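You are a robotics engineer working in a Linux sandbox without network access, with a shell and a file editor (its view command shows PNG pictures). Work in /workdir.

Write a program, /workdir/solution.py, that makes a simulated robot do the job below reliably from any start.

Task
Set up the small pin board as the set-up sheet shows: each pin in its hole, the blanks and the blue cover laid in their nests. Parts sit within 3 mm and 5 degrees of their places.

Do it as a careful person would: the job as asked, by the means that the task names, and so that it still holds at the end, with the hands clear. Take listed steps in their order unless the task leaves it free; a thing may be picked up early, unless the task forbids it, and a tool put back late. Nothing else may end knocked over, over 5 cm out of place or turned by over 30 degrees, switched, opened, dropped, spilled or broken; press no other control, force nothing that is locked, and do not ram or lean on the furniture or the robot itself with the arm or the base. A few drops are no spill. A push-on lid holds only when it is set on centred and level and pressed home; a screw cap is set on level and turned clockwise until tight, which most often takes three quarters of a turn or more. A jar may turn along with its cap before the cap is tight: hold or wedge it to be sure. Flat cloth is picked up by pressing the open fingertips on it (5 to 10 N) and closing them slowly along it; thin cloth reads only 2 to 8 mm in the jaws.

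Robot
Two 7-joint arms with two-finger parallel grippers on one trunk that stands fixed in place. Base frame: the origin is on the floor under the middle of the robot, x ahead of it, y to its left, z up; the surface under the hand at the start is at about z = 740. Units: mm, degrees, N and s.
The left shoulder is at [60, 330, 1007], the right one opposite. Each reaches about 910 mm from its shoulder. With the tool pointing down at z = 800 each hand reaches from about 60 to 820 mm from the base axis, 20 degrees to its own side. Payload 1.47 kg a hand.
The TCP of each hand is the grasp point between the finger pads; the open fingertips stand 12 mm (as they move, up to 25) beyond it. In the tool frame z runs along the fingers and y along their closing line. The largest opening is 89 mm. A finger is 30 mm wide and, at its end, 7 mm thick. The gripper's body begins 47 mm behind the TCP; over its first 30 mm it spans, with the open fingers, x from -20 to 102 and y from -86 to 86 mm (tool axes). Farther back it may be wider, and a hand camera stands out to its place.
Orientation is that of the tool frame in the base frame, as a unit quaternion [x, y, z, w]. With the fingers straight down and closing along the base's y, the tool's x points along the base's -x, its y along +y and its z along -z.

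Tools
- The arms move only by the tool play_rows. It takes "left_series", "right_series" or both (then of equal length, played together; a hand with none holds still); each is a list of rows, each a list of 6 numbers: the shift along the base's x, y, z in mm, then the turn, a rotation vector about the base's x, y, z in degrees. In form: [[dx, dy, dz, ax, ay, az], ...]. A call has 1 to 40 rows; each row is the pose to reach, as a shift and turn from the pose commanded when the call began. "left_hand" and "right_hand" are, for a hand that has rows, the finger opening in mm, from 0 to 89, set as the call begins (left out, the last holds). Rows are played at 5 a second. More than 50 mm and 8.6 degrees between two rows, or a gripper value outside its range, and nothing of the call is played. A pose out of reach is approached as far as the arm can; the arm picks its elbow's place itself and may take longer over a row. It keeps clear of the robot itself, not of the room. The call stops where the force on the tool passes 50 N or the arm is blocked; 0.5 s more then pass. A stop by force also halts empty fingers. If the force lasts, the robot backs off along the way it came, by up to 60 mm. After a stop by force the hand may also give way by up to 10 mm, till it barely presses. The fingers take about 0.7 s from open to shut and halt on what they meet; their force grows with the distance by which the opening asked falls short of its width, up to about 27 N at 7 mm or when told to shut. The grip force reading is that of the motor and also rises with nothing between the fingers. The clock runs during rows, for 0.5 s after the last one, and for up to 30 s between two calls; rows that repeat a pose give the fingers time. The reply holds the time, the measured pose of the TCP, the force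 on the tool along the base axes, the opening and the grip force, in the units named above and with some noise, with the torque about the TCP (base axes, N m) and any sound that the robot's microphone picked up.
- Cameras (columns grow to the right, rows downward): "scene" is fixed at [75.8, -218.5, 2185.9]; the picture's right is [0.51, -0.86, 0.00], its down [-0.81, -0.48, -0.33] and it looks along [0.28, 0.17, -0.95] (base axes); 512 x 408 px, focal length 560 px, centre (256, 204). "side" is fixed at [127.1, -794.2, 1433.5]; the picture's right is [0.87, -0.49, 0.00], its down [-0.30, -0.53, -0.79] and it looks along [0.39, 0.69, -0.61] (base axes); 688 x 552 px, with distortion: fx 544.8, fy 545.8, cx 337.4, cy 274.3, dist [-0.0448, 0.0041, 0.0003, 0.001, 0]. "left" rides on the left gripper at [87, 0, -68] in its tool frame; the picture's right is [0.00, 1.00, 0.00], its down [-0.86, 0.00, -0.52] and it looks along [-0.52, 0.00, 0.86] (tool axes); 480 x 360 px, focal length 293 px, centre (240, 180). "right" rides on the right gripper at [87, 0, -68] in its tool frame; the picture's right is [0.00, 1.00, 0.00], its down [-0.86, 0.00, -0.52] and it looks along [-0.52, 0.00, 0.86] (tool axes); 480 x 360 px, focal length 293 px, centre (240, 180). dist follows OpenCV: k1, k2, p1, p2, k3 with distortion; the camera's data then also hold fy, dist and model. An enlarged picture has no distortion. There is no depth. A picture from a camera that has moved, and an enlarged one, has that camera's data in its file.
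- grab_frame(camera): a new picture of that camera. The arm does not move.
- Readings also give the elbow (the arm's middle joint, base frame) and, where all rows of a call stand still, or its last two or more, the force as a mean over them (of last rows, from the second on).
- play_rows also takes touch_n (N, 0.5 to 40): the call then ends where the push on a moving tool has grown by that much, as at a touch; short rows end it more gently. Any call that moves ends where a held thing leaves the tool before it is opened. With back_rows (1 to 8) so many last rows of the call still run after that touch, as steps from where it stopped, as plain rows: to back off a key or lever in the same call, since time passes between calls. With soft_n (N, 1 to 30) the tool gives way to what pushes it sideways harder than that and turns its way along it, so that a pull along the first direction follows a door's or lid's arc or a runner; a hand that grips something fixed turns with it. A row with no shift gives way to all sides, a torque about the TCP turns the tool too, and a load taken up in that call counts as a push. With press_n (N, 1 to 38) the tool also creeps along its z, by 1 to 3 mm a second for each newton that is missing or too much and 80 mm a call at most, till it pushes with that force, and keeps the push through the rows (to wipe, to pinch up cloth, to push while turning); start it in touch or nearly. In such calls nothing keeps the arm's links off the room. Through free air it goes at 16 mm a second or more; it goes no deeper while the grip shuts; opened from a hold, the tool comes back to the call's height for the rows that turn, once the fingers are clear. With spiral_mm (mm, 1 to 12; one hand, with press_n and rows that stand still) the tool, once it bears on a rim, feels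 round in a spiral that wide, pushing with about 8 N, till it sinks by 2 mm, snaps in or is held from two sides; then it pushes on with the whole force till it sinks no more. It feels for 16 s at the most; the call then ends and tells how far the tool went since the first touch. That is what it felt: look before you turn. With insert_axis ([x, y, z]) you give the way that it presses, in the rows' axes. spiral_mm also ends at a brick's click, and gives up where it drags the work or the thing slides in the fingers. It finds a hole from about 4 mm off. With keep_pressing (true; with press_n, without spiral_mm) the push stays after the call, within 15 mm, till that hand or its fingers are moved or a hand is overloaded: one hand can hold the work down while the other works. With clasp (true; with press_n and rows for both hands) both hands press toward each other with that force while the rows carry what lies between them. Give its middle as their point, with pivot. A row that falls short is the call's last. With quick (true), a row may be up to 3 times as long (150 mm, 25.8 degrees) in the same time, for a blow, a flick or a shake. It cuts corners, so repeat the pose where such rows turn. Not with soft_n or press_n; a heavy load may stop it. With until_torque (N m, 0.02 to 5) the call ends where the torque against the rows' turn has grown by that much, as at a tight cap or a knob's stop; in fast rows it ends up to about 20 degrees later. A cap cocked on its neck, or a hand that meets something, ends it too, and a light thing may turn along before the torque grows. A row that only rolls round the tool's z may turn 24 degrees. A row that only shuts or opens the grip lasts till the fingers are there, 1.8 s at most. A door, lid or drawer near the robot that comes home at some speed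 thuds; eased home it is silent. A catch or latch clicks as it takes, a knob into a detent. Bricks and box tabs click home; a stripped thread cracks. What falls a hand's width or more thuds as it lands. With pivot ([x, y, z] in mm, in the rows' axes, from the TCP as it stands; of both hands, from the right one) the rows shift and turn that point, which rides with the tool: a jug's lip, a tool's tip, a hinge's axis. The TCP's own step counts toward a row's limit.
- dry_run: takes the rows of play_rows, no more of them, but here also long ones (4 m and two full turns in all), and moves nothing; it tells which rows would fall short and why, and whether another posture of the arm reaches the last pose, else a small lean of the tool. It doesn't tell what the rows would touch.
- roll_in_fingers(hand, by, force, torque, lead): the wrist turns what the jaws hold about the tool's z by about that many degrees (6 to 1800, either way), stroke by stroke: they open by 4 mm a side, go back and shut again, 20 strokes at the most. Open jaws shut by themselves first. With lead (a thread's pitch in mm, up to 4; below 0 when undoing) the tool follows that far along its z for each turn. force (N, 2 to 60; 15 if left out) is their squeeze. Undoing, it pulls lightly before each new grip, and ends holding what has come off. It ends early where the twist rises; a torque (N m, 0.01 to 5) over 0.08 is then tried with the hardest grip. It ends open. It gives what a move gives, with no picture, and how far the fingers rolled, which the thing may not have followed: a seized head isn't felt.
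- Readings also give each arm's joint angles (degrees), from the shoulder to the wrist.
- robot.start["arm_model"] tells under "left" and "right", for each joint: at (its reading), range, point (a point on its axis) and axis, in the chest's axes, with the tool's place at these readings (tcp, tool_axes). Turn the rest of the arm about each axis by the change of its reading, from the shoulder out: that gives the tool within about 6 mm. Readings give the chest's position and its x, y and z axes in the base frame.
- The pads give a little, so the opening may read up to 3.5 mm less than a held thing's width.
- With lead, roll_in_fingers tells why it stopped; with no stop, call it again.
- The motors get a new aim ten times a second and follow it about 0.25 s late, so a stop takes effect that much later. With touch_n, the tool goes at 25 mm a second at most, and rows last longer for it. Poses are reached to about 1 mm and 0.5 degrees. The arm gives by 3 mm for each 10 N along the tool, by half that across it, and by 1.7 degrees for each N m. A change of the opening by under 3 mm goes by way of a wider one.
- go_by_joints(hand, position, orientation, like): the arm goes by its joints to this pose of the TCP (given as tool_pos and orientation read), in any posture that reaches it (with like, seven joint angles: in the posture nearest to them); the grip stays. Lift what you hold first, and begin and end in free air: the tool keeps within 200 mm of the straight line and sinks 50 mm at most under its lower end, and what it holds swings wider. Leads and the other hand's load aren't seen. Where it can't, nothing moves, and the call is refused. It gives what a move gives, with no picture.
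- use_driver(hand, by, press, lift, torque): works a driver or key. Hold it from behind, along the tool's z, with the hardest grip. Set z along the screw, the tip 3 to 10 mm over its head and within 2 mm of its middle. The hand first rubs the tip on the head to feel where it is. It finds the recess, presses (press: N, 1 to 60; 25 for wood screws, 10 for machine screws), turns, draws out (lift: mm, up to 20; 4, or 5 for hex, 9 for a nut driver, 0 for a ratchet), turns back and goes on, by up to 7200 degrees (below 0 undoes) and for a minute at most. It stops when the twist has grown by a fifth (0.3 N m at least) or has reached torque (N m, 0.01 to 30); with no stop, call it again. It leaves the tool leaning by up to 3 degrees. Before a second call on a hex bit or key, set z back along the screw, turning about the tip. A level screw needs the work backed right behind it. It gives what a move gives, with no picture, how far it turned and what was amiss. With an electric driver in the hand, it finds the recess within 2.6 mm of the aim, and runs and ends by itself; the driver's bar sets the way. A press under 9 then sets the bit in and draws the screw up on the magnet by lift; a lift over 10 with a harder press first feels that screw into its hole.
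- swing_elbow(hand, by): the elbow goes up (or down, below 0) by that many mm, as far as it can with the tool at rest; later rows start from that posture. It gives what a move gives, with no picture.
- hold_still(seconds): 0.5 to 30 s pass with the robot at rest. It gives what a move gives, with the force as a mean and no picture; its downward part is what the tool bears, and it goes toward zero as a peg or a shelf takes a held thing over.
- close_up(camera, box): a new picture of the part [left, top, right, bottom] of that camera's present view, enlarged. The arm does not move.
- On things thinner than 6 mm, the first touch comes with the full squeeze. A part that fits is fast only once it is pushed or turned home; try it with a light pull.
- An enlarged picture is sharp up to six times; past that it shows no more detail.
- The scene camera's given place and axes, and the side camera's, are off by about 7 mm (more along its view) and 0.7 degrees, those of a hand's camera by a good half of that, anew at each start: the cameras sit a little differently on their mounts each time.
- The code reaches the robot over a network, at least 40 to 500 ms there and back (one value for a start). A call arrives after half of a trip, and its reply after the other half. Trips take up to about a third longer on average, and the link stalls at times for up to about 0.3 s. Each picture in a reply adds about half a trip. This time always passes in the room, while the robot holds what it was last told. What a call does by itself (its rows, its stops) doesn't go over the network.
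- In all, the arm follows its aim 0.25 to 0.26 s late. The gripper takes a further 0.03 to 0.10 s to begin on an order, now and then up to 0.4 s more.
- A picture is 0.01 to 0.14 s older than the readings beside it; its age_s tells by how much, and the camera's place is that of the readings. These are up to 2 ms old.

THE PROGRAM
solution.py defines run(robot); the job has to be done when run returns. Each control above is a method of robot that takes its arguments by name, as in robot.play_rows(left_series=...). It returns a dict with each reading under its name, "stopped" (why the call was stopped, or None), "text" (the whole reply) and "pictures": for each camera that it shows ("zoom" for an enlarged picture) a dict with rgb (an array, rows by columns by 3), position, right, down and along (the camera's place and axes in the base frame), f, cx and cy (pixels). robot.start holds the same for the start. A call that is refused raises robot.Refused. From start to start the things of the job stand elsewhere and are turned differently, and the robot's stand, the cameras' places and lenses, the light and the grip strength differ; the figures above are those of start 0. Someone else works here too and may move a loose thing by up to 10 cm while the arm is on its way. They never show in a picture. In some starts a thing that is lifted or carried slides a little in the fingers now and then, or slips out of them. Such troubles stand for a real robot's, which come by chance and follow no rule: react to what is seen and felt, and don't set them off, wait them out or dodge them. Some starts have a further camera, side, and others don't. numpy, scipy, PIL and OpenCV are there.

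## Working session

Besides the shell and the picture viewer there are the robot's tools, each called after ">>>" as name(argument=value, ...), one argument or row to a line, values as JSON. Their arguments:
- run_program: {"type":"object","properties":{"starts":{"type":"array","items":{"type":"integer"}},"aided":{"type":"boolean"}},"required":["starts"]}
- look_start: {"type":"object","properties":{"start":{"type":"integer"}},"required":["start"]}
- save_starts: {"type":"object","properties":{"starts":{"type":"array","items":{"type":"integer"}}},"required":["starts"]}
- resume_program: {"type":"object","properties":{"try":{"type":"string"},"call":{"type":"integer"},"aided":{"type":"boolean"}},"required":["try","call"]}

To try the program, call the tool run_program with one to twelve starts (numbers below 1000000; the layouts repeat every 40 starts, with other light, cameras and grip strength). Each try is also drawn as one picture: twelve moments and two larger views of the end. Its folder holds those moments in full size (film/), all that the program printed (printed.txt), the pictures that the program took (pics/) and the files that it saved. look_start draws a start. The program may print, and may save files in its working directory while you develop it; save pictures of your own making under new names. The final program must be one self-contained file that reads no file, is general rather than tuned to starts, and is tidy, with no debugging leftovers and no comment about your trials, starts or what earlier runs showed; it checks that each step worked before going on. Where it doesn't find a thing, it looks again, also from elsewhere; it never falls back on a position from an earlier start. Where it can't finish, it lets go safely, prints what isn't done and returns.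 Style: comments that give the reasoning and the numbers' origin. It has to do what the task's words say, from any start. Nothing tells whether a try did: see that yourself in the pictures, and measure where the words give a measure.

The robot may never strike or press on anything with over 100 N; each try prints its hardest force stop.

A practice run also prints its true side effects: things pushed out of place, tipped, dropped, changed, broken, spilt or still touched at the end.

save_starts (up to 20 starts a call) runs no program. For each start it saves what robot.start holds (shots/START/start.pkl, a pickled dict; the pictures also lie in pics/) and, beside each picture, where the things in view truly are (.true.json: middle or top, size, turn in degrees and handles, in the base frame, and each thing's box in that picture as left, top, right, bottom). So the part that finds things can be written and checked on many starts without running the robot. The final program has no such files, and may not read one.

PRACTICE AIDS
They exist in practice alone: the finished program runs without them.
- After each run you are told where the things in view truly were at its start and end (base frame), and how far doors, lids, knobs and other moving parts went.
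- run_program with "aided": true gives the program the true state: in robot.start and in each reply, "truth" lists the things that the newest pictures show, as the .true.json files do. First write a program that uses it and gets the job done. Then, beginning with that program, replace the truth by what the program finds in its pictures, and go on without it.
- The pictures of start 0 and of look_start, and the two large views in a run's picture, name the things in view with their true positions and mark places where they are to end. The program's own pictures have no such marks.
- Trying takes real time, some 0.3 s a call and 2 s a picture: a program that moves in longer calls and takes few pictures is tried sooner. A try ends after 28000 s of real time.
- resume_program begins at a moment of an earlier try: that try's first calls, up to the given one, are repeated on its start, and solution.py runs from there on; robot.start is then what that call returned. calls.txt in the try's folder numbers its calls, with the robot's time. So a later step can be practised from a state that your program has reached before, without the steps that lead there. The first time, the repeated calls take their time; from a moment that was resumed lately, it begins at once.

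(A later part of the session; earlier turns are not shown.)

View /workdir/tmp/scenes0.png

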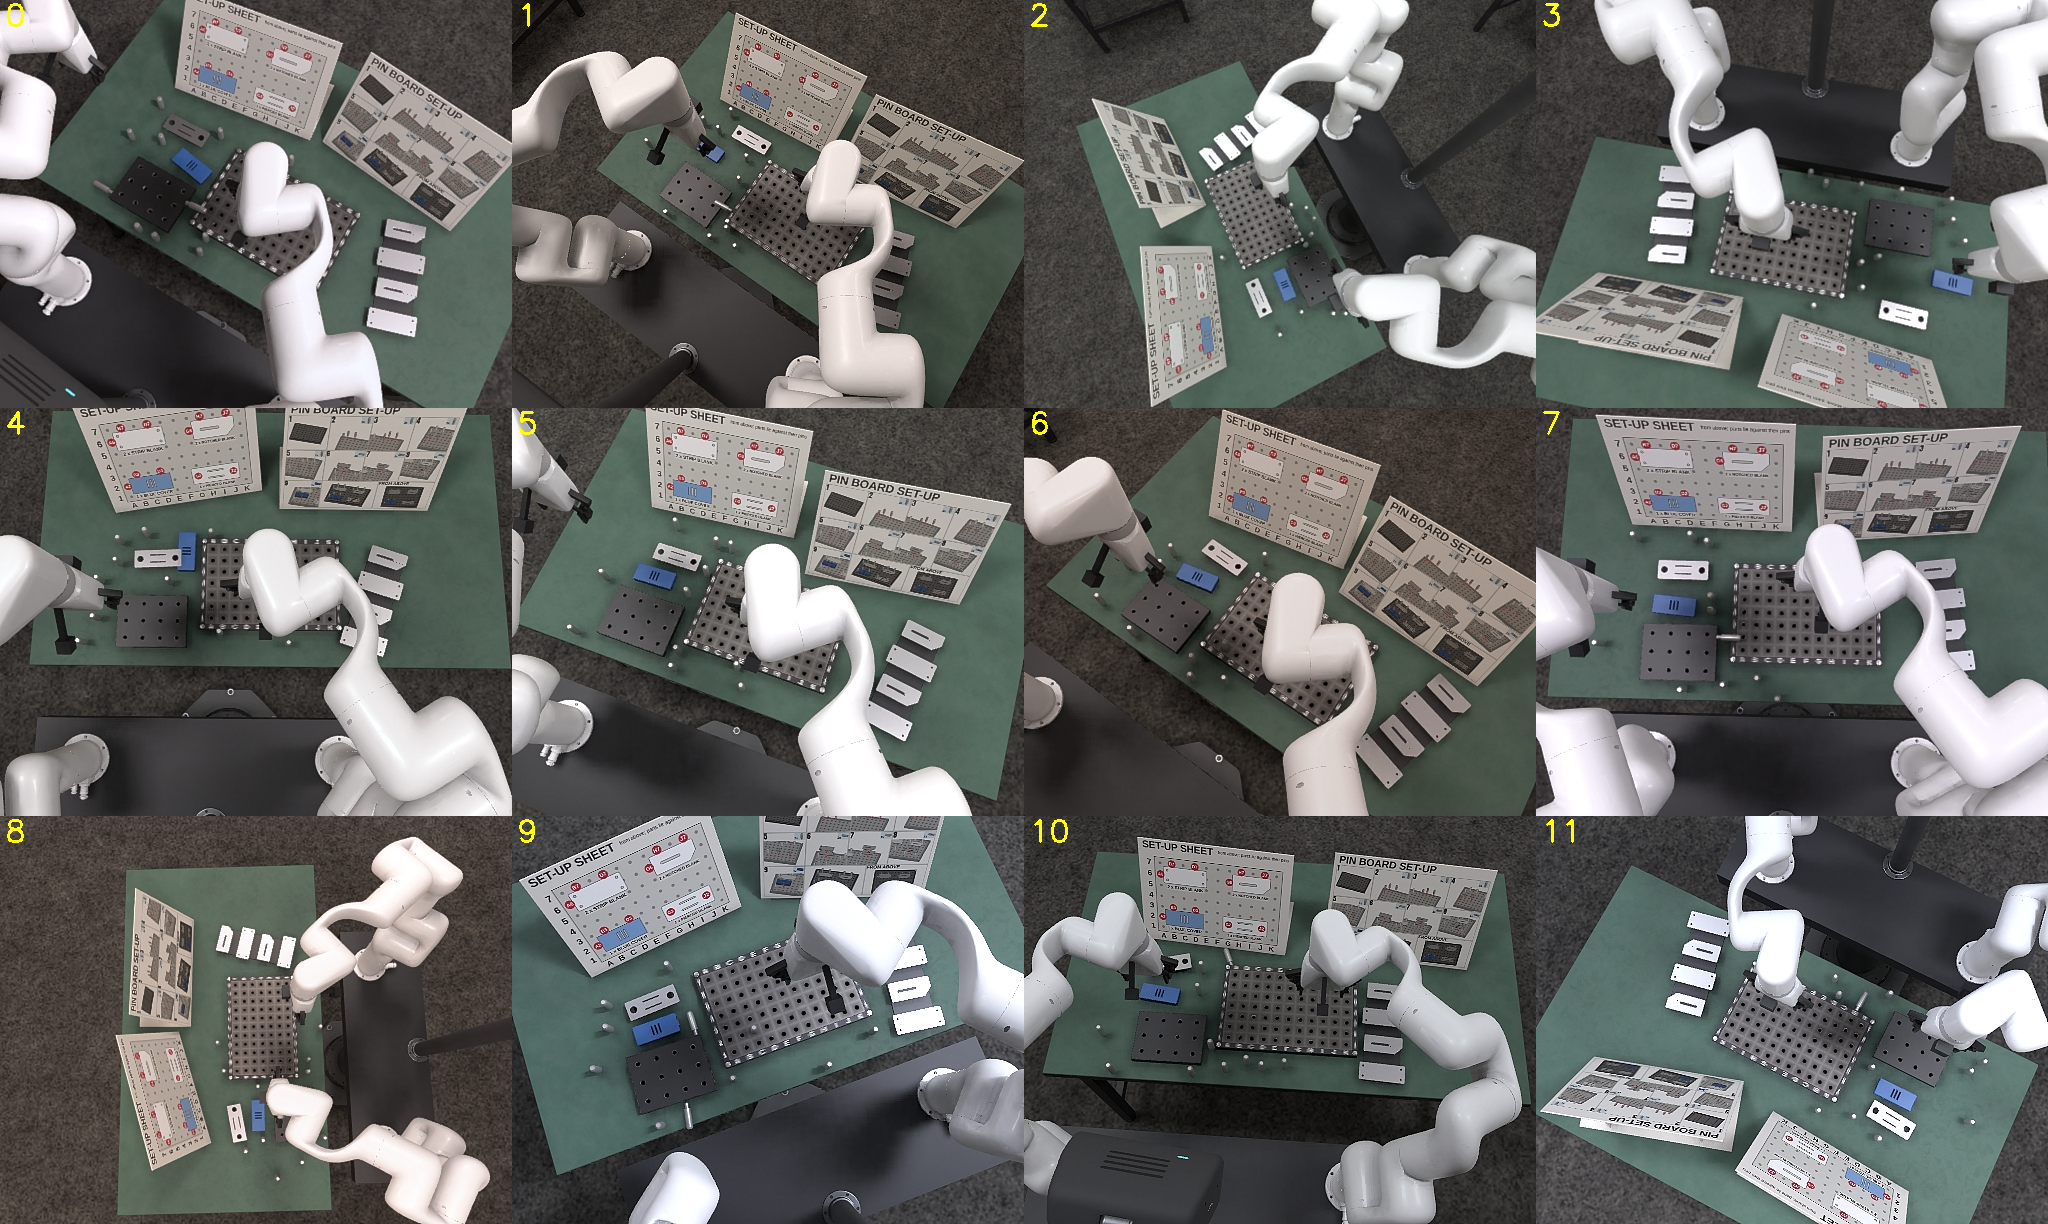

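View /workdir/tmp/scenes12.png

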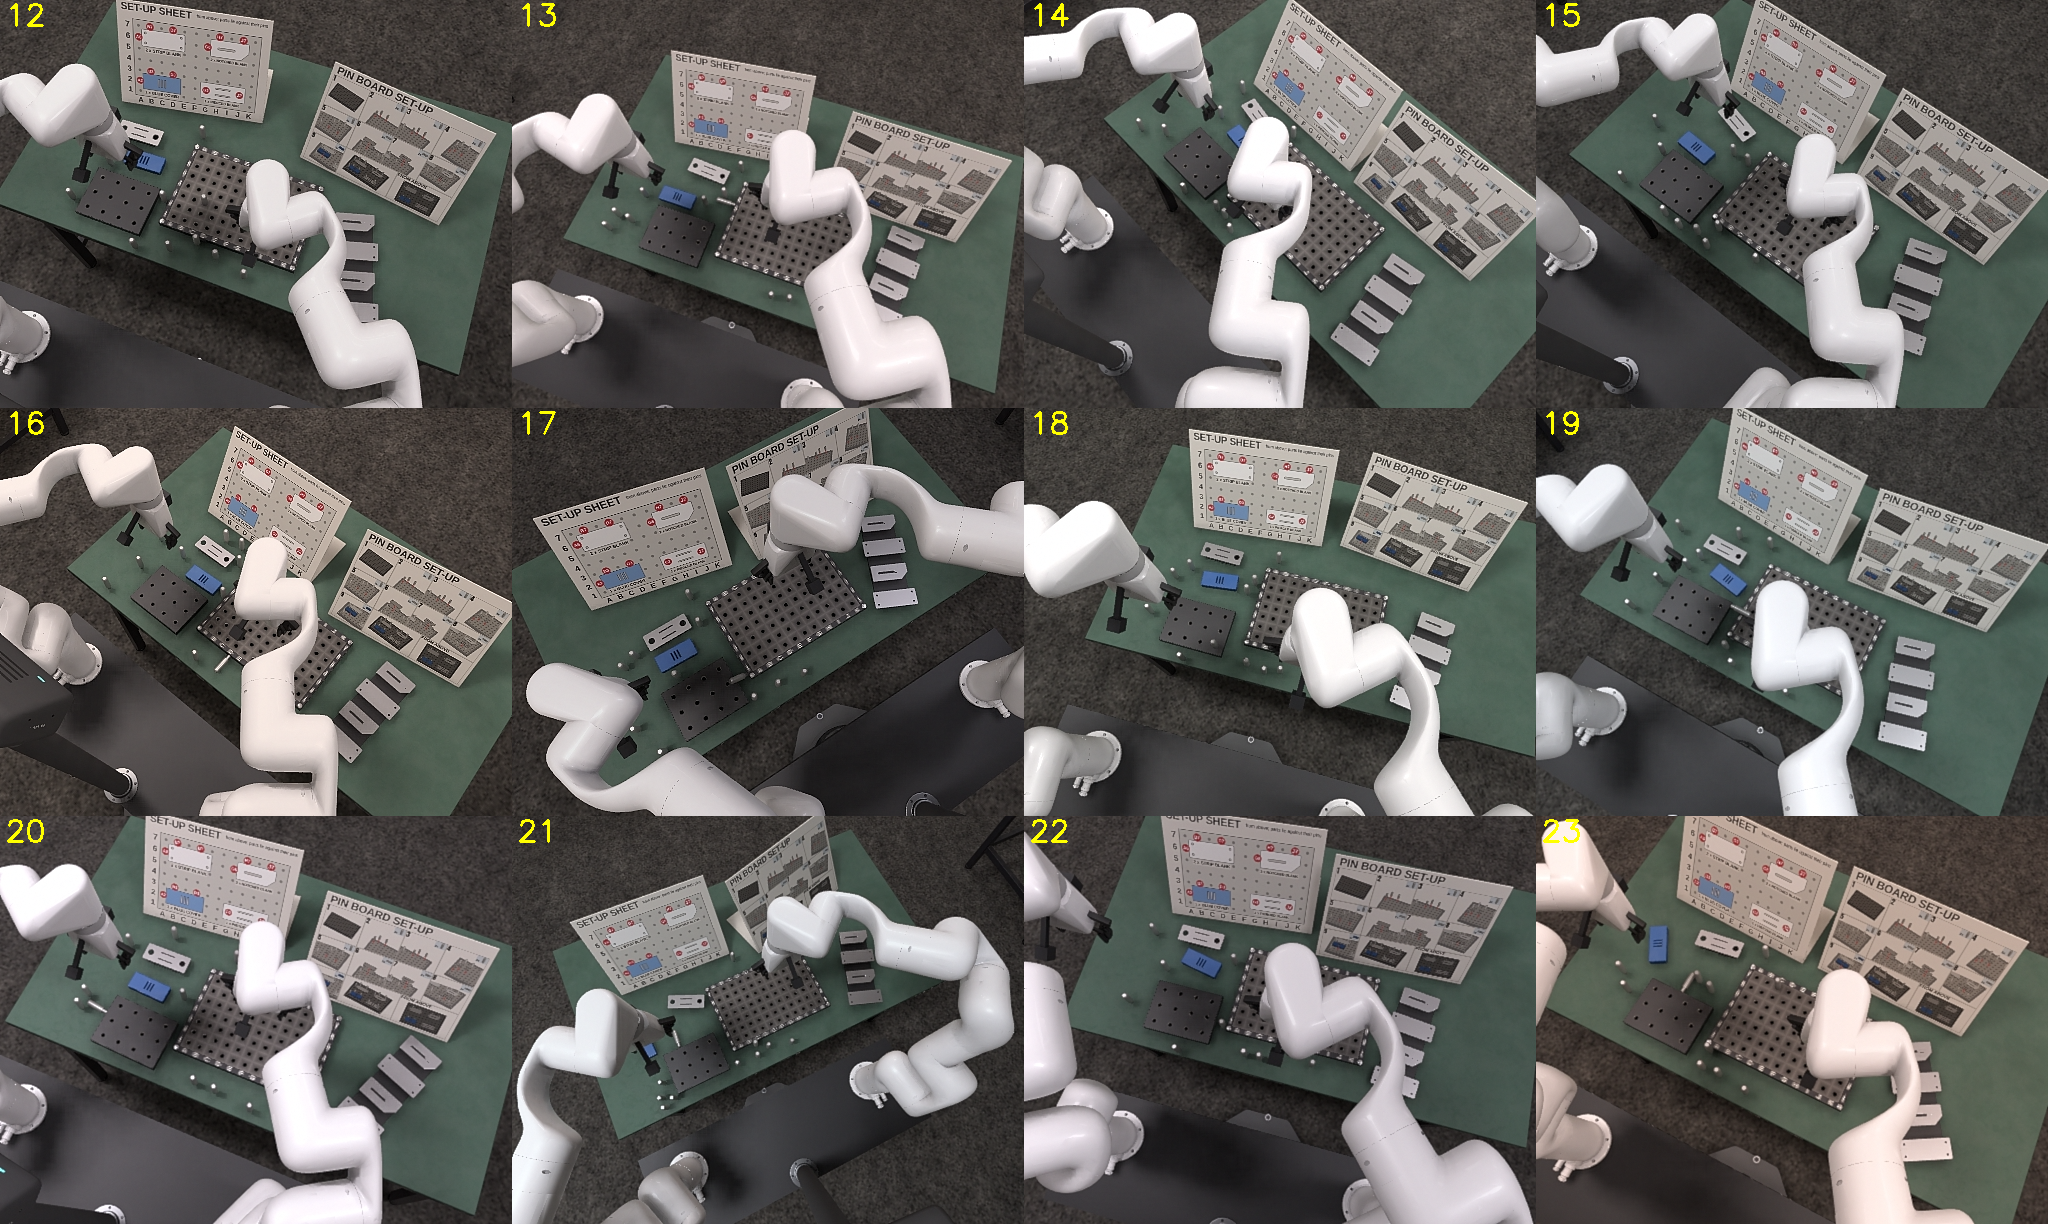

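View /workdir/tmp/scenes24.png

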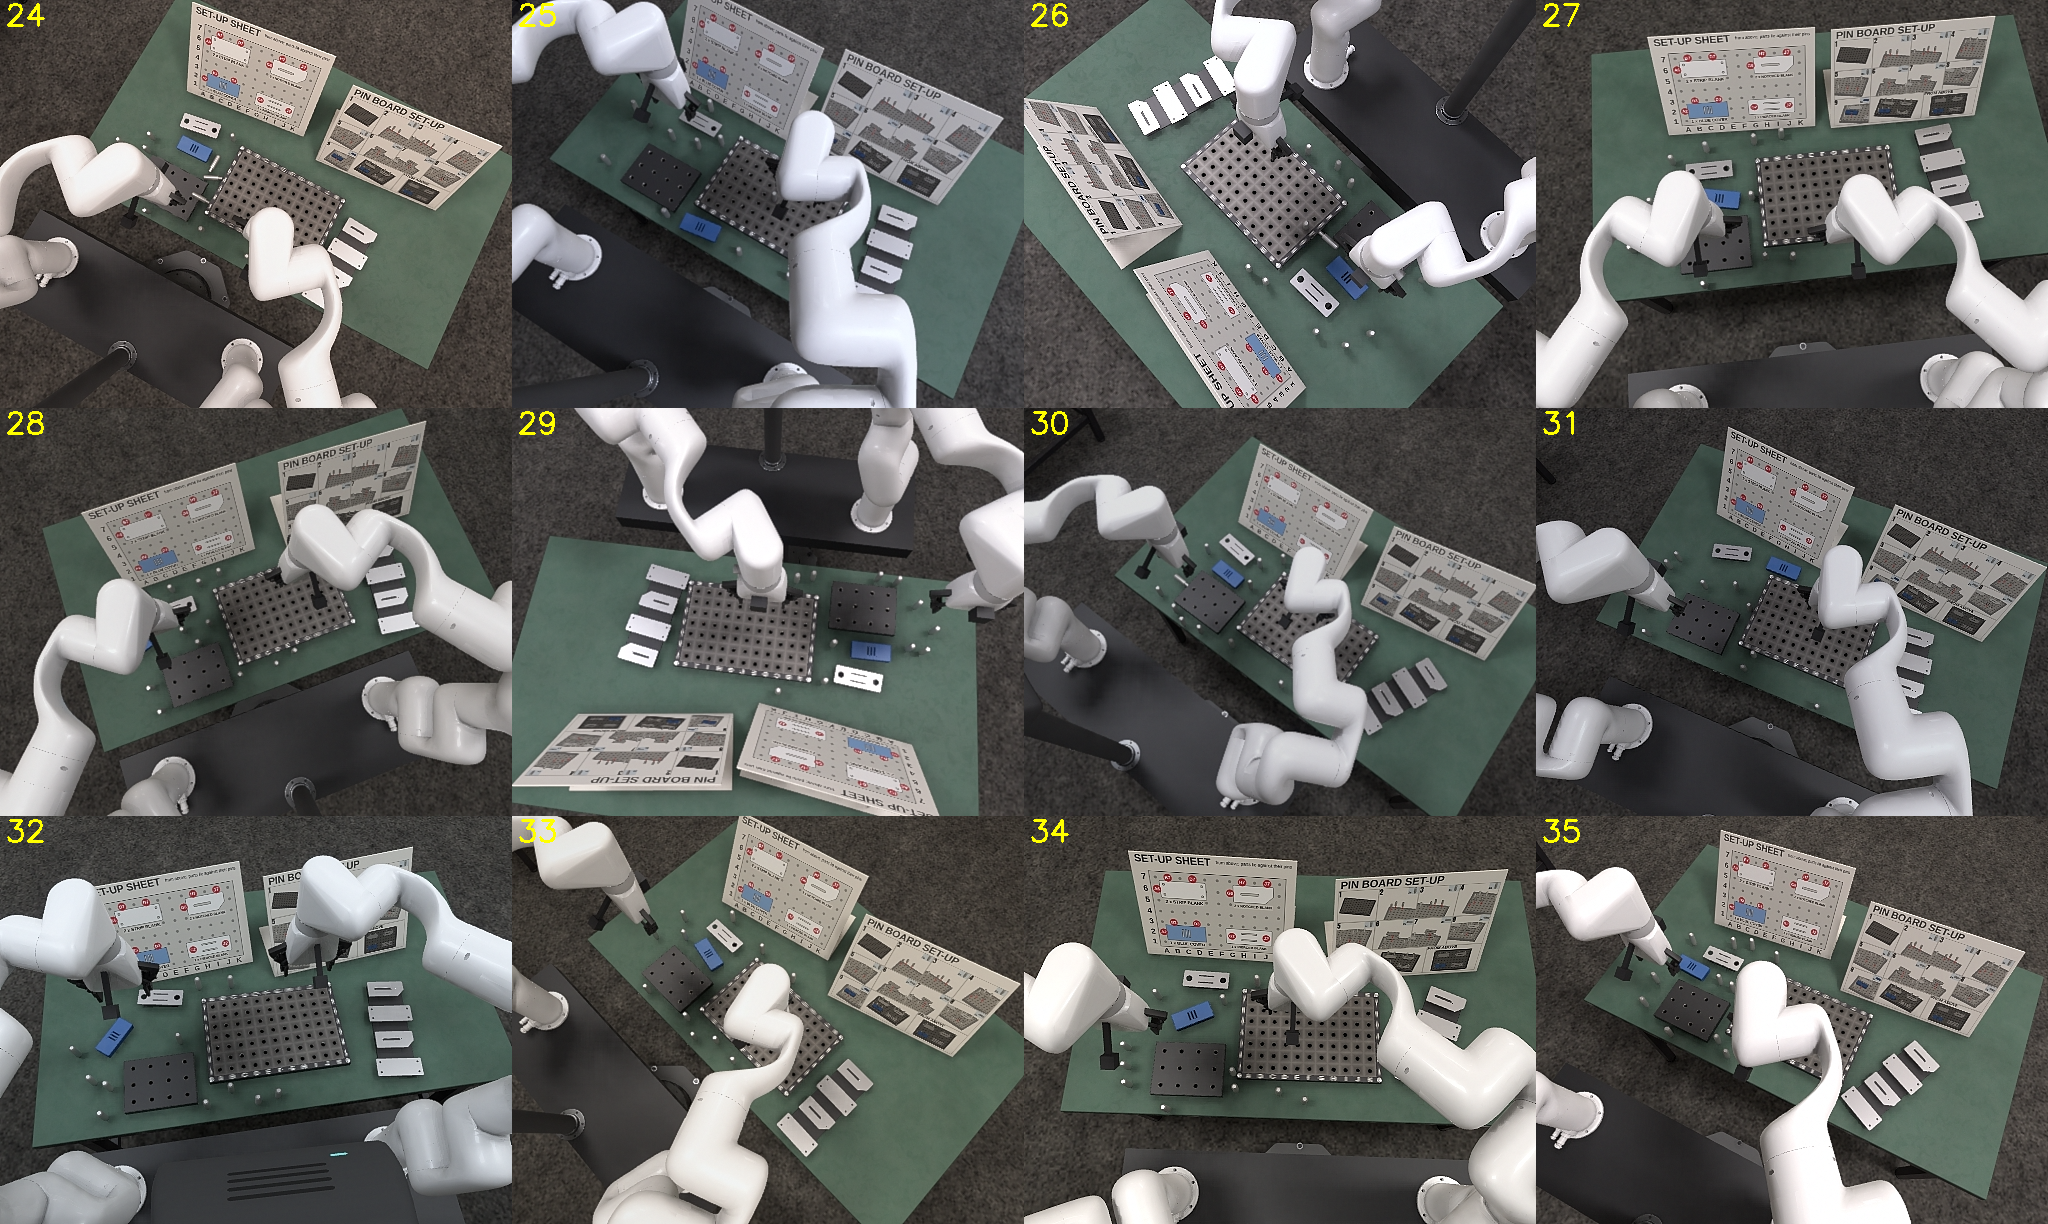

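```bash
cd /workdir; cat > solution.py <<'E'
import numpy as np, cv2, pickle, time
from scipy.spatial.transform import Rotation as Rot
def save(name,p):
    cv2.imwrite(name+'.png',p['rgb'][:,:,::-1]); pickle.dump(p,open(name+'.pkl','wb'))
def run(robot):
    s=robot.start
    print(s.keys()); print(s.get('truth'))
    print(dir(robot))
    t=time.time()
    r=robot.close_up(camera='scene',box=[170,0,350,145]); print(r['text'],time.time()-t); print({k:(v if k!='rgb' else v.shape) for k,v in r['pictures']['zoom'].items()}); save('sheet1',r['pictures']['zoom'])
    r=robot.close_up(camera='scene',box=[315,45,512,235]); save('sheet2',r['pictures']['zoom'])
    r=robot.close_up(camera='right',box=[340,10,460,110]); save('pins',r['pictures']['zoom']);print({k:(v if k!='rgb' else v.shape) for k,v in r['pictures']['zoom'].items()})
    r=robot.close_up(camera='right',box=[0,0,480,360]); save('full',r['pictures']['zoom']);print({k:(v if k!='rgb' else v.shape) for k,v in r['pictures']['zoom'].items()})
    r=robot.close_up(camera='side',box=[145,160,325,300]); save('side',r['pictures']['zoom'])
    r=robot.close_up(camera='side',box=[325,335,515,500]); save('side2',r['pictures']['zoom'])
    r=robot.close_up(camera='left',box=[0,60,220,220]); save('left',r['pictures']['zoom'])
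    t=time.time()
    r=robot.play_rows(right_series=[[0,0,10,0,0,0]]); print(r['text'],r.keys(),list(r['pictures'].keys()),time.time()-t)
    t=time.time()
    r=robot.dry_run(right_series=[[0,0,10,0,0,0],[0,600,-200,0,0,0]]); print(r['text'],r.keys(),time.time()-t)
    r=robot.dry_run(right_series=[[0,0,10,0,0,90],[0,0,10,0,0,170]]); print(r['text'],r.keys(),time.time()-t)
    r=robot.dry_run(right_series=[[0,0,10,0,0,-90],[0,0,10,0,0,-170]]); print(r['text'],r.keys(),time.time()-t)
    t=time.time()
    r=robot.grab_frame(camera='right'); print(r['text'],r.keys(),time.time()-t)
    r=robot.hold_still(seconds=0.5); print(r['text'],r.keys(),time.time()-t)
E
```

```text
(no output)
```

>>> run_program(
  starts=[0],
  aided=true,
)

```text
start 0: the program ran to its end; ended at 10 s after 13 calls; force stops 0; side effects: none; picture: runs/004_start0/film.png
truly, at the start (base frame, mm): nest pin middle [271.0, 190.0, 771.0], turned -67.0 degrees; nest pin middle [335.0, 78.0, 771.0], turned 125.0 degrees; nest pin middle [509.0, 329.0, 771.0], turned -116.0 degrees; nest pin middle [478.0, 410.0, 771.0], turned -98.0 degrees; nest pin middle [394.0, 146.0, 767.0], turned 12.0 degrees; nest pin middle [295.0, 70.0, 771.0], turned 46.0 degrees; nest pin middle [317.0, 397.0, 748.0], turned 0.0 degrees; nest pin middle [601.0, 394.0, 771.0], turned 75.0 degrees; nest pin middle [606.0, 200.0, 771.0], turned -119.0 degrees; nest pin middle [268.0, 242.0, 771.0], turned -102.0 degrees; nest pin middle [634.0, -7.0, 771.0], turned -42.0 degrees; strip blank middle [389.0, -435.0, 761.0], turned -72.0 degrees; strip blank middle [542.0, -387.0, 761.0], turned -72.0 degrees; notched blank middle [465.0, -411.0, 761.0], turned -72.0 degrees; notched blank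 middle [618.0, -362.0, 761.0], turned -72.0 degrees; pierced blank middle [572.0, 291.0, 761.0], turned -89.0 degrees
truly, at the end (base frame, mm): nest pin middle [271.0, 190.0, 771.0], turned -67.0 degrees; nest pin middle [335.0, 78.0, 771.0], turned 125.0 degrees; nest pin middle [509.0, 329.0, 771.0], turned -116.0 degrees; nest pin middle [478.0, 410.0, 771.0], turned -98.0 degrees; nest pin middle [394.0, 146.0, 767.0], turned 12.0 degrees; nest pin middle [295.0, 70.0, 771.0], turned 46.0 degrees; nest pin middle [317.0, 397.0, 748.0], turned 0.0 degrees; nest pin middle [601.0, 394.0, 771.0], turned 75.0 degrees; nest pin middle [606.0, 200.0, 771.0], turned -119.0 degrees; nest pin middle [268.0, 242.0, 771.0], turned -102.0 degrees; nest pin middle [634.0, -7.0, 771.0], turned -42.0 degrees; strip blank middle [389.0, -435.0, 761.0], turned -72.0 degrees; strip blank middle [542.0, -387.0, 761.0], turned -72.0 degrees; notched blank middle [465.0, -411.0, 761.0], turned -72.0 degrees; notched blank middle [618.0, -362.0, 761.0], turned -72.0 degrees; pierced blank middle [572.0, 291.0, 761.0], turned -89.0 degrees
3, 1007.2]
chest axes: [[1.0, 0.0, 0.0], [0.0, 1.0, 0.0], [0.0, 0.0, 1.0]] dict_keys(['stopped', 'text', 'time_s', 'left_tool_pos', 'left_orientation', 'left_wrist_force', 'left_ft_torque', 'left_opening', 'left_grasp_force', 'left_joint angles', 'left_elbow', 'right_tool_pos', 'right_orientation', 'right_wrist_force', 'right_ft_torque', 'right_opening', 'right_grasp_force', 'right_joint angles', 'right_elbow', "right joints allow a turn about the tool's z of", 'chest position', 'chest axes', 'truth', 'pictures']) [] 1.3761720657348633
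right hand would fall short: row 2 (row 2: the arm is stretched; short by 276.0 mm and 0.0 degrees; no clear posture reaches the last pose from here) dict_keys(['stopped', 'text', 'right hand would fall short', 'truth', 'pictures']) 1.7158198356628418
right hand would fall short: row 2 (row 2: joint 1, 7 at its end (1 is at the shoulder); short by 2.0 mm and 74.0 degrees; another posture of the arm reaches the last pose) dict_keys(['stopped', 'text', 'right hand would fall short', 'truth', 'pictures']) 2.8872902393341064
every row is in reach dict_keys(['stopped', 'text', 'every row is in reach', 'truth', 'pictures']) 3.570904493331909
taken dict_keys(['stopped', 'text', 'taken', 'truth', 'pictures']) 1.2360832691192627
time_s: 10.2
left_tool_pos: [472.8, 467.0, 1068.2]
left_orientation: [0.0, 1.0, 0.0, 0.0]
left_wrist_force: [-0.9, -0.6, 0.3]
left_mean force: [0.22, 0.03, -0.13]
left_ft_torque: [-0.04, -0.03, -0.01]
left_opening: 88.9
left_grasp_force: 0.0
left_joint angles: [-89.0, -20.1, 60.0, 109.1, 17.5, 81.7, 146.7]
left_elbow: [103.0, 255.7, 1291.7]
right_tool_pos: [387.4, -58.4, 1076.1]
right_orientation: [0.0, 1.0, 0.0, 0.0]
right_wrist_force: [-1.0, 0.6, 0.5]
right_mean force: [-0.07, -0.18, -0.19]
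right_ft_torque: [0.0, 0.01, -0.01]
right_opening: 88.8
right_grasp_force: 0.0
right_joint angles: [35.3, -10.4, 3.9, 110.2, 0.7, 80.2, -140.9]
right_elbow: [56.6, -328.7, 1306.1]
chest position: [0.0, 0.3, 1007.2]
chest axes: [[1.0, 0.0, 0.0], [0.0, 1.0, 0.0], [0.0, 0.0, 1.0]] dict_keys(['stopped', 'text', 'time_s', 'left_tool_pos', 'left_orientation', 'left_wrist_force', 'left_mean force', 'left_ft_torque', 'left_opening', 'left_grasp_force', 'left_joint angles', 'left_elbow', 'right_tool_pos', 'right_orientation', 'right_wrist_force', 'right_mean force', 'right_ft_torque', 'right_opening', 'right_grasp_force', 'right_joint angles', 'right_elbow', 'chest position', 'chest axes', 'truth', 'pictures']) 2.837963104248047
```

```bash
cd /workdir/runs/004_start0; ls -R . | head -70; cat calls.txt; cut -c1-400 printed.txt | head -40; grep -n "allow" printed.txt | cut -c1-200
```

```text
.:
calls.txt
film
film.png
full.pkl
full.png
left.pkl
left.png
pics
pins.pkl
pins.png
printed.txt
sheet1.pkl
sheet1.png
sheet2.pkl
sheet2.png
side.pkl
side.png
side2.pkl
side2.png
solution.py

./film:
00_0s.png
01_0s.png
02_0s.png
03_6s.png
04_6s.png
05_6s.png
06_6s.png
07_6s.png
08_6s.png
09_10s.png
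10_10s.png
11_10s.png

./pics:
000_left.json
000_left.png
000_right.json
000_right.png
000_scene.json
000_scene.png
000_side.json
000_side.png
001_zoom.json
001_zoom.png
002_zoom.json
002_zoom.png
003_zoom.json
003_zoom.png
004_zoom.json
004_zoom.png
005_zoom.json
005_zoom.png
006_zoom.json
006_zoom.png
007_zoom.json
007_zoom.png
013_right.json
013_right.png
1 0.3 s close_up
2 1.0 s close_up
3 1.8 s close_up
4 2.6 s close_up
5 3.3 s close_up
6 4.1 s close_up
7 4.9 s close_up
8 6.4 s play_rows
9 6.9 s dry_run
10 7.4 s dry_run
11 7.9 s dry_run
12 8.4 s grab_frame
13 10.2 s hold_still
dict_keys(['stopped', 'text', 'time_s', 'left_tool_pos', 'left_orientation', 'left_wrist_force', 'left_ft_torque', 'left_opening', 'left_grasp_force', 'left_joint angles', 'left_elbow', 'right_tool_pos', 'right_orientation', 'right_wrist_force', 'right_ft_torque', 'right_opening', 'right_grasp_force', 'right_joint angles', 'right_elbow', 'chest position', 'chest axes', 'truth', 'pictures', 'arm_mo
[{'name': 'nest pin', 'centre': [271.0, 190.0, 771.0], 'size': [16.0, 16.0, 63.0], 'yaw': -67.0, 'tilt': 0, 'foot_top_z': [740.0, 803.0]}, {'name': 'nest pin', 'centre': [335.0, 78.0, 771.0], 'size': [16.0, 16.0, 63.0], 'yaw': 125.0, 'tilt': 0, 'foot_top_z': [740.0, 803.0]}, {'name': 'nest pin', 'centre': [509.0, 329.0, 771.0], 'size': [16.0, 16.0, 63.0], 'yaw': -116.0, 'tilt': 0, 'foot_top_z': [7
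['Refused', '__class__', '__delattr__', '__dict__', '__dir__', '__doc__', '__eq__', '__firstlineno__', '__format__', '__ge__', '__getattr__', '__getattribute__', '__getstate__', '__gt__', '__hash__', '__init__', '__init_subclass__', '__le__', '__lt__', '__module__', '__ne__', '__new__', '__reduce__', '__reduce_ex__', '__repr__', '__setattr__', '__sizeof__', '__static_attributes__', '__str__', '__s
2.81 times; it has an f, cx and cy of its own 0.9344692230224609
{'position': array([  75.8, -218.5, 2185.9]), 'right': array([ 0.5113, -0.8594,  0.    ]), 'down': array([-0.8124, -0.4834, -0.3261]), 'along': array([ 0.2802,  0.1667, -0.9454]), 'f': 1577.1, 'cx': 244.7, 'cy': 574.0, 'age_s': 0.054, 'rgb': (408, 512, 3)}
{'position': array([ 301.8,  -58. , 1133.1]), 'right': array([1.2e-03, 1.0e+00, 9.0e-04]), 'down': array([ 0.8557, -0.0015,  0.5175]), 'along': array([ 5.175e-01,  2.000e-04, -8.557e-01]), 'f': 1056.2, 'cx': -336.0, 'cy': 612.0, 'age_s': 0.02, 'rgb': (360, 480, 3)}
{'position': array([ 301.8,  -58. , 1133.1]), 'right': array([1.2e-03, 1.0e+00, 9.0e-04]), 'down': array([ 0.8557, -0.0015,  0.5175]), 'along': array([ 5.175e-01,  2.000e-04, -8.557e-01]), 'f': 293.4, 'cx': 240.0, 'cy': 180.0, 'age_s': 0.04, 'rgb': (360, 480, 3)}
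time_s: 6.4
left_tool_pos: [472.8, 467.0, 1068.2]
left_orientation: [0.0, 1.0, 0.0, 0.0]
left_wrist_force: [0.9, -0.2, 0.5]
left_ft_torque: [0.01, -0.03, 0.0]
left_opening: 88.9
left_grasp_force: 0.0
left_joint angles: [-89.0, -20.1, 60.0, 109.1, 17.5, 81.7, 146.7]
left_elbow: [103.0, 255.7, 1291.7]
right_tool_pos: [387.4, -58.4, 1076.3]
right_orientation: [0.0, 1.0, 0.0, 0.0]
right_wrist_force: [1.1, -0.4, -1.0]
right_ft_torque: [0.02, 0.0, 0.0]
right_opening: 88.8
right_grasp_force: 0.1
right_joint angles: [35.3, -10.5, 3.9, 110.2, 0.7, 80.2, -140.9]
right_elbow: [55.4, -329.5, 1307.2]
right joints allow a turn about the tool's z of: [320.0, -30.0]
chest position: [0.0, 0.3, 1007.2]
chest axes: [[1.0, 0.0, 0.0], [0.0, 1.0, 0.0], [0.0, 0.0, 1.0]] dict_keys(['stopped', 'text', 'time_s', 'left_tool_pos', 'left_orientation', 'left_wrist_force', 'left_ft_torque', 'left_opening', 'left_grasp_force', 'left_joint angles', 'left_elbow', 'right_tool_pos', 'right_orientation', 'right_wrist_force', 'right_ft_torque', 'right_opening', 'right_grasp_force', 'right_joint angles', 'right_elbo
right hand would fall short: row 2 (row 2: the arm is stretched; short by 276.0 mm and 0.0 degrees; no clear posture reaches the last pose from here) dict_keys(['stopped', 'text', 'right hand would fall short', 'truth', 'pictures']) 1.7158198356628418
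right hand would fall short: row 2 (row 2: joint 1, 7 at its end (1 is at the shoulder); short by 2.0 mm and 74.0 degrees; another posture of the arm reaches the last pose) dict_keys(['stopped', 'text', 'right hand would fall short', 'truth', 'pictures']) 2.8872902393341064
every row is in reach dict_keys(['stopped', 'text', 'every row is in reach', 'truth', 'pictures']) 3.570904493331909
taken dict_keys(['stopped', 'text', 'taken', 'truth', 'pictures']) 1.2360832691192627
time_s: 10.2
left_tool_pos: [472.8, 467.0, 1068.2]
left_orientation: [0.0, 1.0, 0.0, 0.0]
left_wrist_force: [-0.9, -0.6, 0.3]
left_mean force: [0.22, 0.03, -0.13]
left_ft_torque: [-0.04, -0.03, -0.01]
left_opening: 88.9
left_grasp_force: 0.0
left_joint angles: [-89.0, -20.1, 60.0, 109.1, 17.5, 81.7, 146.7]
25:right joints allow a turn about the tool's z of: [320.0, -30.0]
27:chest axes: [[1.0, 0.0, 0.0], [0.0, 1.0, 0.0], [0.0, 0.0, 1.0]] dict_keys(['stopped', 'text', 'time_s', 'left_tool_pos', 'left_orientation', 'left_wrist_force', 'left_ft_torque', 'left_opening', 'l
```

```bash
cd /workdir; cat > tmp/mont.py <<'E'
import sys,cv2,numpy as np,os
# usage: mont.py out cols height files...
out,cols,h=sys.argv[1],int(sys.argv[2]),int(sys.argv[3]); fs=sys.argv[4:]
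w=h*4//3; ims=[]
for f in fs:
    im=cv2.imread(f); s=min(h/im.shape[0],w/im.shape[1]); im=cv2.resize(im,None,fx=s,fy=s,interpolation=cv2.INTER_CUBIC if s>1 else cv2.INTER_AREA)
    c=np.zeros((h,w,3),np.uint8); c[:im.shape[0],:im.shape[1]]=im[:h,:w]; cv2.putText(c,os.path.basename(f)[:-4],(3,14),0,0.5,(0,255,255),1); ims.append(c)
while len(ims)%cols: ims.append(np.zeros_like(ims[0]))
cv2.imwrite(out,np.vstack([np.hstack(ims[i:i+cols]) for i in range(0,len(ims),cols)]))
E
R=runs/004_start0; python3 tmp/mont.py tmp/a.png 3 500 $R/sheet1.png $R/sheet2.png $R/pins.png $R/side.png $R/side2.png $R/left.png
```

```text
(no output)
```

View /workdir/tmp/a.png

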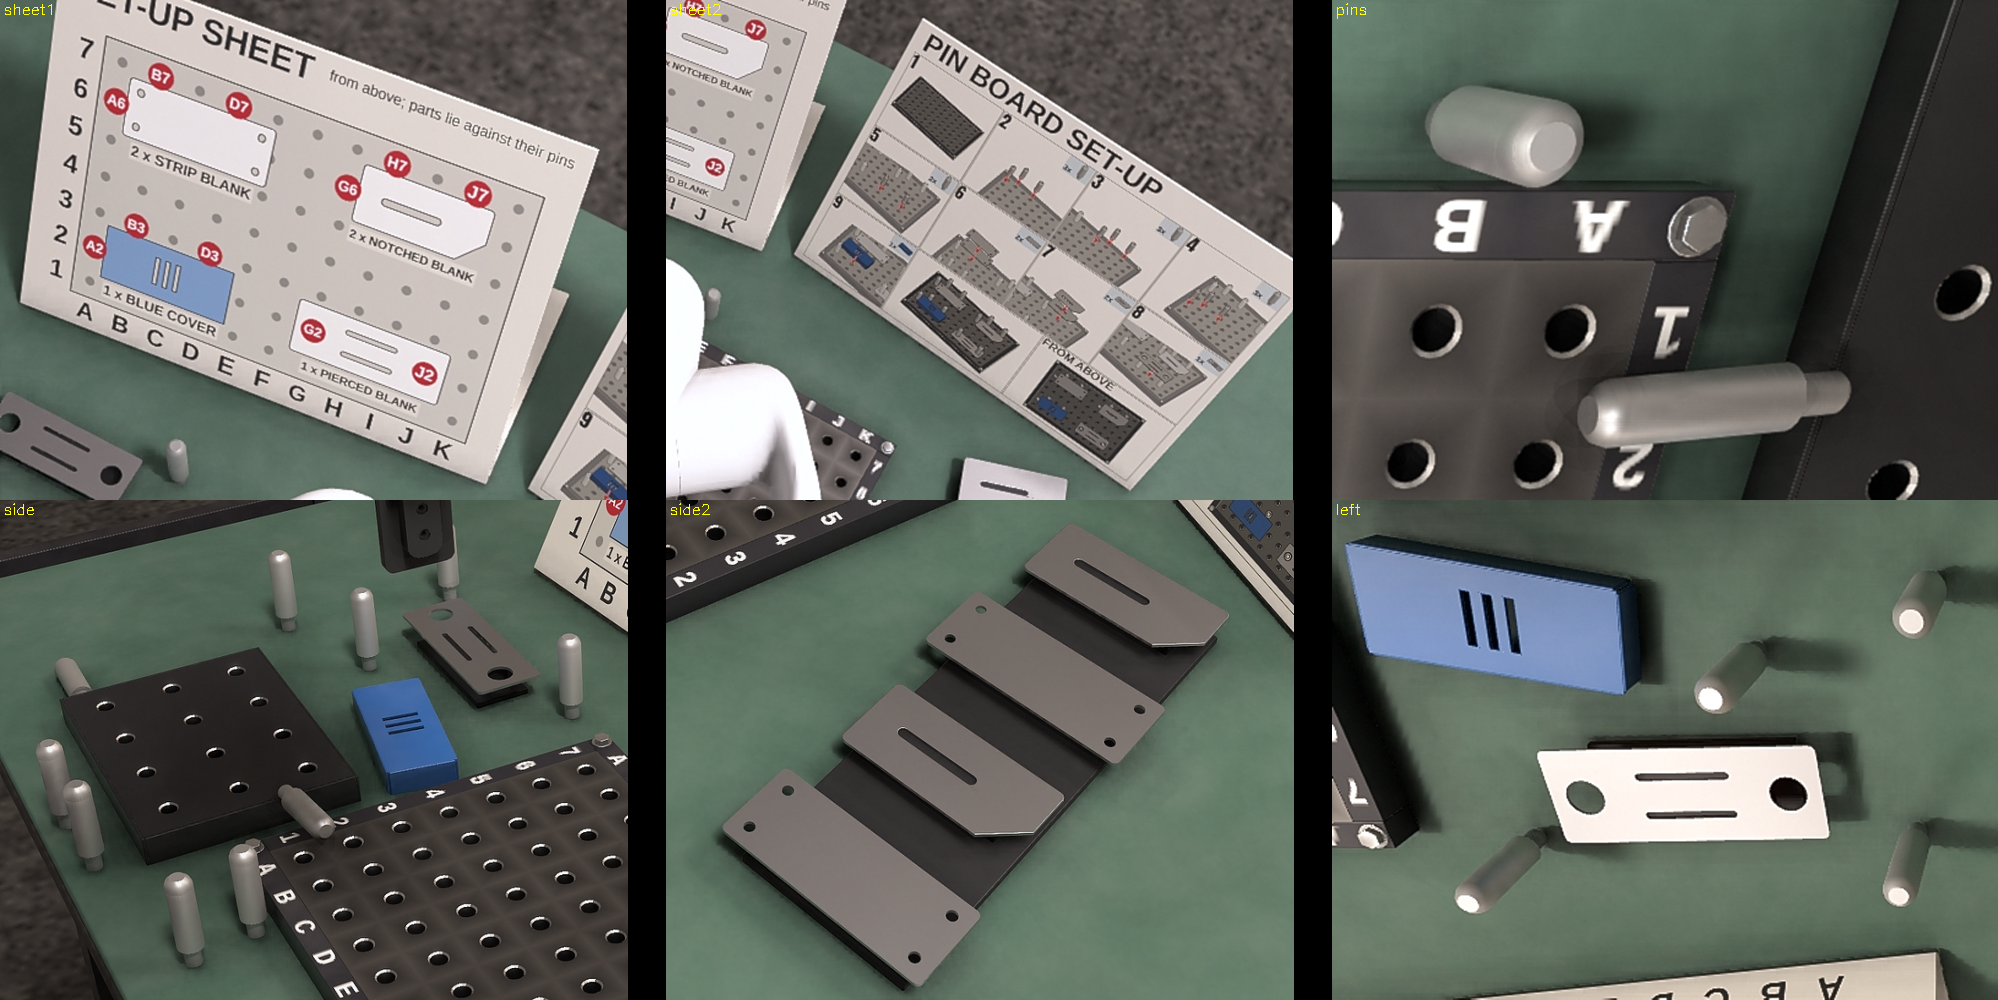

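```bash
cd /workdir
cat > tmp/lib0.py <<'E'
import numpy as np, cv2, pickle, time
from scipy.spatial.transform import Rotation as Rot
def down(psi,tilt=0):
    c,s=np.cos(np.radians(psi)),np.sin(np.radians(psi))
    R=np.array([[c,s,0],[s,-c,0],[0,0,-1.]])
    return R@Rot.from_euler('y',tilt,degrees=True).as_matrix()
class B:
    def __init__(s,robot): s.r=robot; s.s=dict(robot.start); s.n=0; s.log=[]
    def call(s,name,**k):
        r=getattr(s.r,name)(**k); s.s.update(r); return r
    def pose(s,h): return np.array(s.s[h+'_tool_pos']),Rot.from_quat(s.s[h+'_orientation']).as_matrix()
    def move(s,h,p,R=None,step=40,hold=1,op=None,**k):
        p0,R0=s.pose(h); R=R0 if R is None else R
        d=np.array(p)-p0; w=Rot.from_matrix(R@R0.T).as_rotvec(degrees=True)
        n=int(max(1,np.ceil(np.linalg.norm(d)/step),np.ceil(np.linalg.norm(w)/8)))
        rows=[list(map(float,np.r_[d,w]*min(1,(i+1)/n))) for i in range(n+hold)]
        k[h+'_series']=rows
        if op is not None: k[h+'_hand']=op
        return s.call('play_rows',**k)
    def joints(s,h,p,R,like=None):
        k=dict(like=like) if like else {}
        return s.call('go_by_joints',hand=h,position=list(map(float,p)),orientation=list(map(float,Rot.from_matrix(R).as_quat())),**k)
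    def pic(s,cam,name,box=None):
        p=s.r.close_up(camera=cam,box=box)['pictures']['zoom'] if box else s.r.grab_frame(camera=cam)['pictures'][cam]
        p=dict(p); p['state']={k:v for k,v in s.s.items() if k not in('pictures','text')}; p['cam']=cam
        cv2.imwrite(name+'.png',p['rgb'][:,:,::-1]); pickle.dump(p,open(name+'.pkl','wb')); return p
    def show(s,h,tag=''):
        print(tag,s.s['time_s'],s.s[h+'_tool_pos'],s.s[h+'_orientation'],s.s[h+'_joint angles'],s.s[h+'_opening'],s.s[h+'_wrist_force'],s.s['stopped'])
E
cat tmp/lib0.py - > solution.py <<'E'
def run(robot):
    b=B(robot)
    b.joints('left',[330,480,1020],down(0),like=[-25,-20,0,80,0,90,0]); b.show('left')
    b.joints('right',[330,-480,1020],down(0),like=[-25,-20,0,80,0,90,0]); b.show('right')
    b.pic('scene','scene_park')
    b.pic('side','card1',[430,130,560,250]); b.pic('side','card2',[520,170,680,300]); b.pic('side','card3',[415,220,560,340]); b.pic('side','card4',[490,260,640,390])
    b.pic('scene','sh1',[180,15,260,100]); b.pic('scene','sh2',[245,40,325,125])
    c=np.array([470,-20,0])
    for h in ('right','left'):
        sg=1 if h=='right' else -1
        for i,(psi,z,t) in enumerate([(0,960,0),(sg*90,960,0),(sg*150,900,0),(-sg*70,900,0),(0,930,25)]):
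            p=c+[0,0,z]+70*np.array([np.cos(np.radians(psi)),np.sin(np.radians(psi)),0])*(1 if t==0 else -0.6)
            if i==3: b.move(h,p,down(0))
            b.move(h,p,down(psi,t)); b.show(h,str(p.round(1)))
            b.pic(h,f'cal_{h}{i}')
        b.move(h,[330,-sg*480,1020],down(0))
    b.move('left',[450,90,900],down(0))
    b.move('right',[450,-120,900],down(-90,-40)); b.show('right')
    for op in (89,56,30,16,0):
        b.move('left',[450,90,900],down(0),op=op,hold=4); b.show('left'); b.pic('right',f'grip{op}')
    b.move('left',[450,90,900],down(-90),op=30,hold=4);
    for op in (89,56,30,16,0):
        b.move('left',[450,90,900],down(90),op=op,hold=4) if op!=89 else (b.move('left',[450,90,900],down(0)),b.move('left',[450,90,900],down(90),op=op,hold=4))
        b.show('left'); b.pic('right',f'gripb{op}')
    b.move('right',[330,-480,1020],down(0))
    for op in (89,70,56,48,30,16,0):
        b.move('right',[450,-600,800] if op!=89 else [450,-600,950],down(0),op=op,hold=4)
        b.move('right',[450,-600,770],down(0))
        r=b.move('right',[450,-600,745],down(0),step=1,touch_n=3); b.show('right',f'touch {op}')
        r=b.call('hold_still',seconds=0.5); print(r['right_mean force'],r['right_tool_pos'])
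    b.move('right',[450,-600,900])
E
```

```text
(no output)
```

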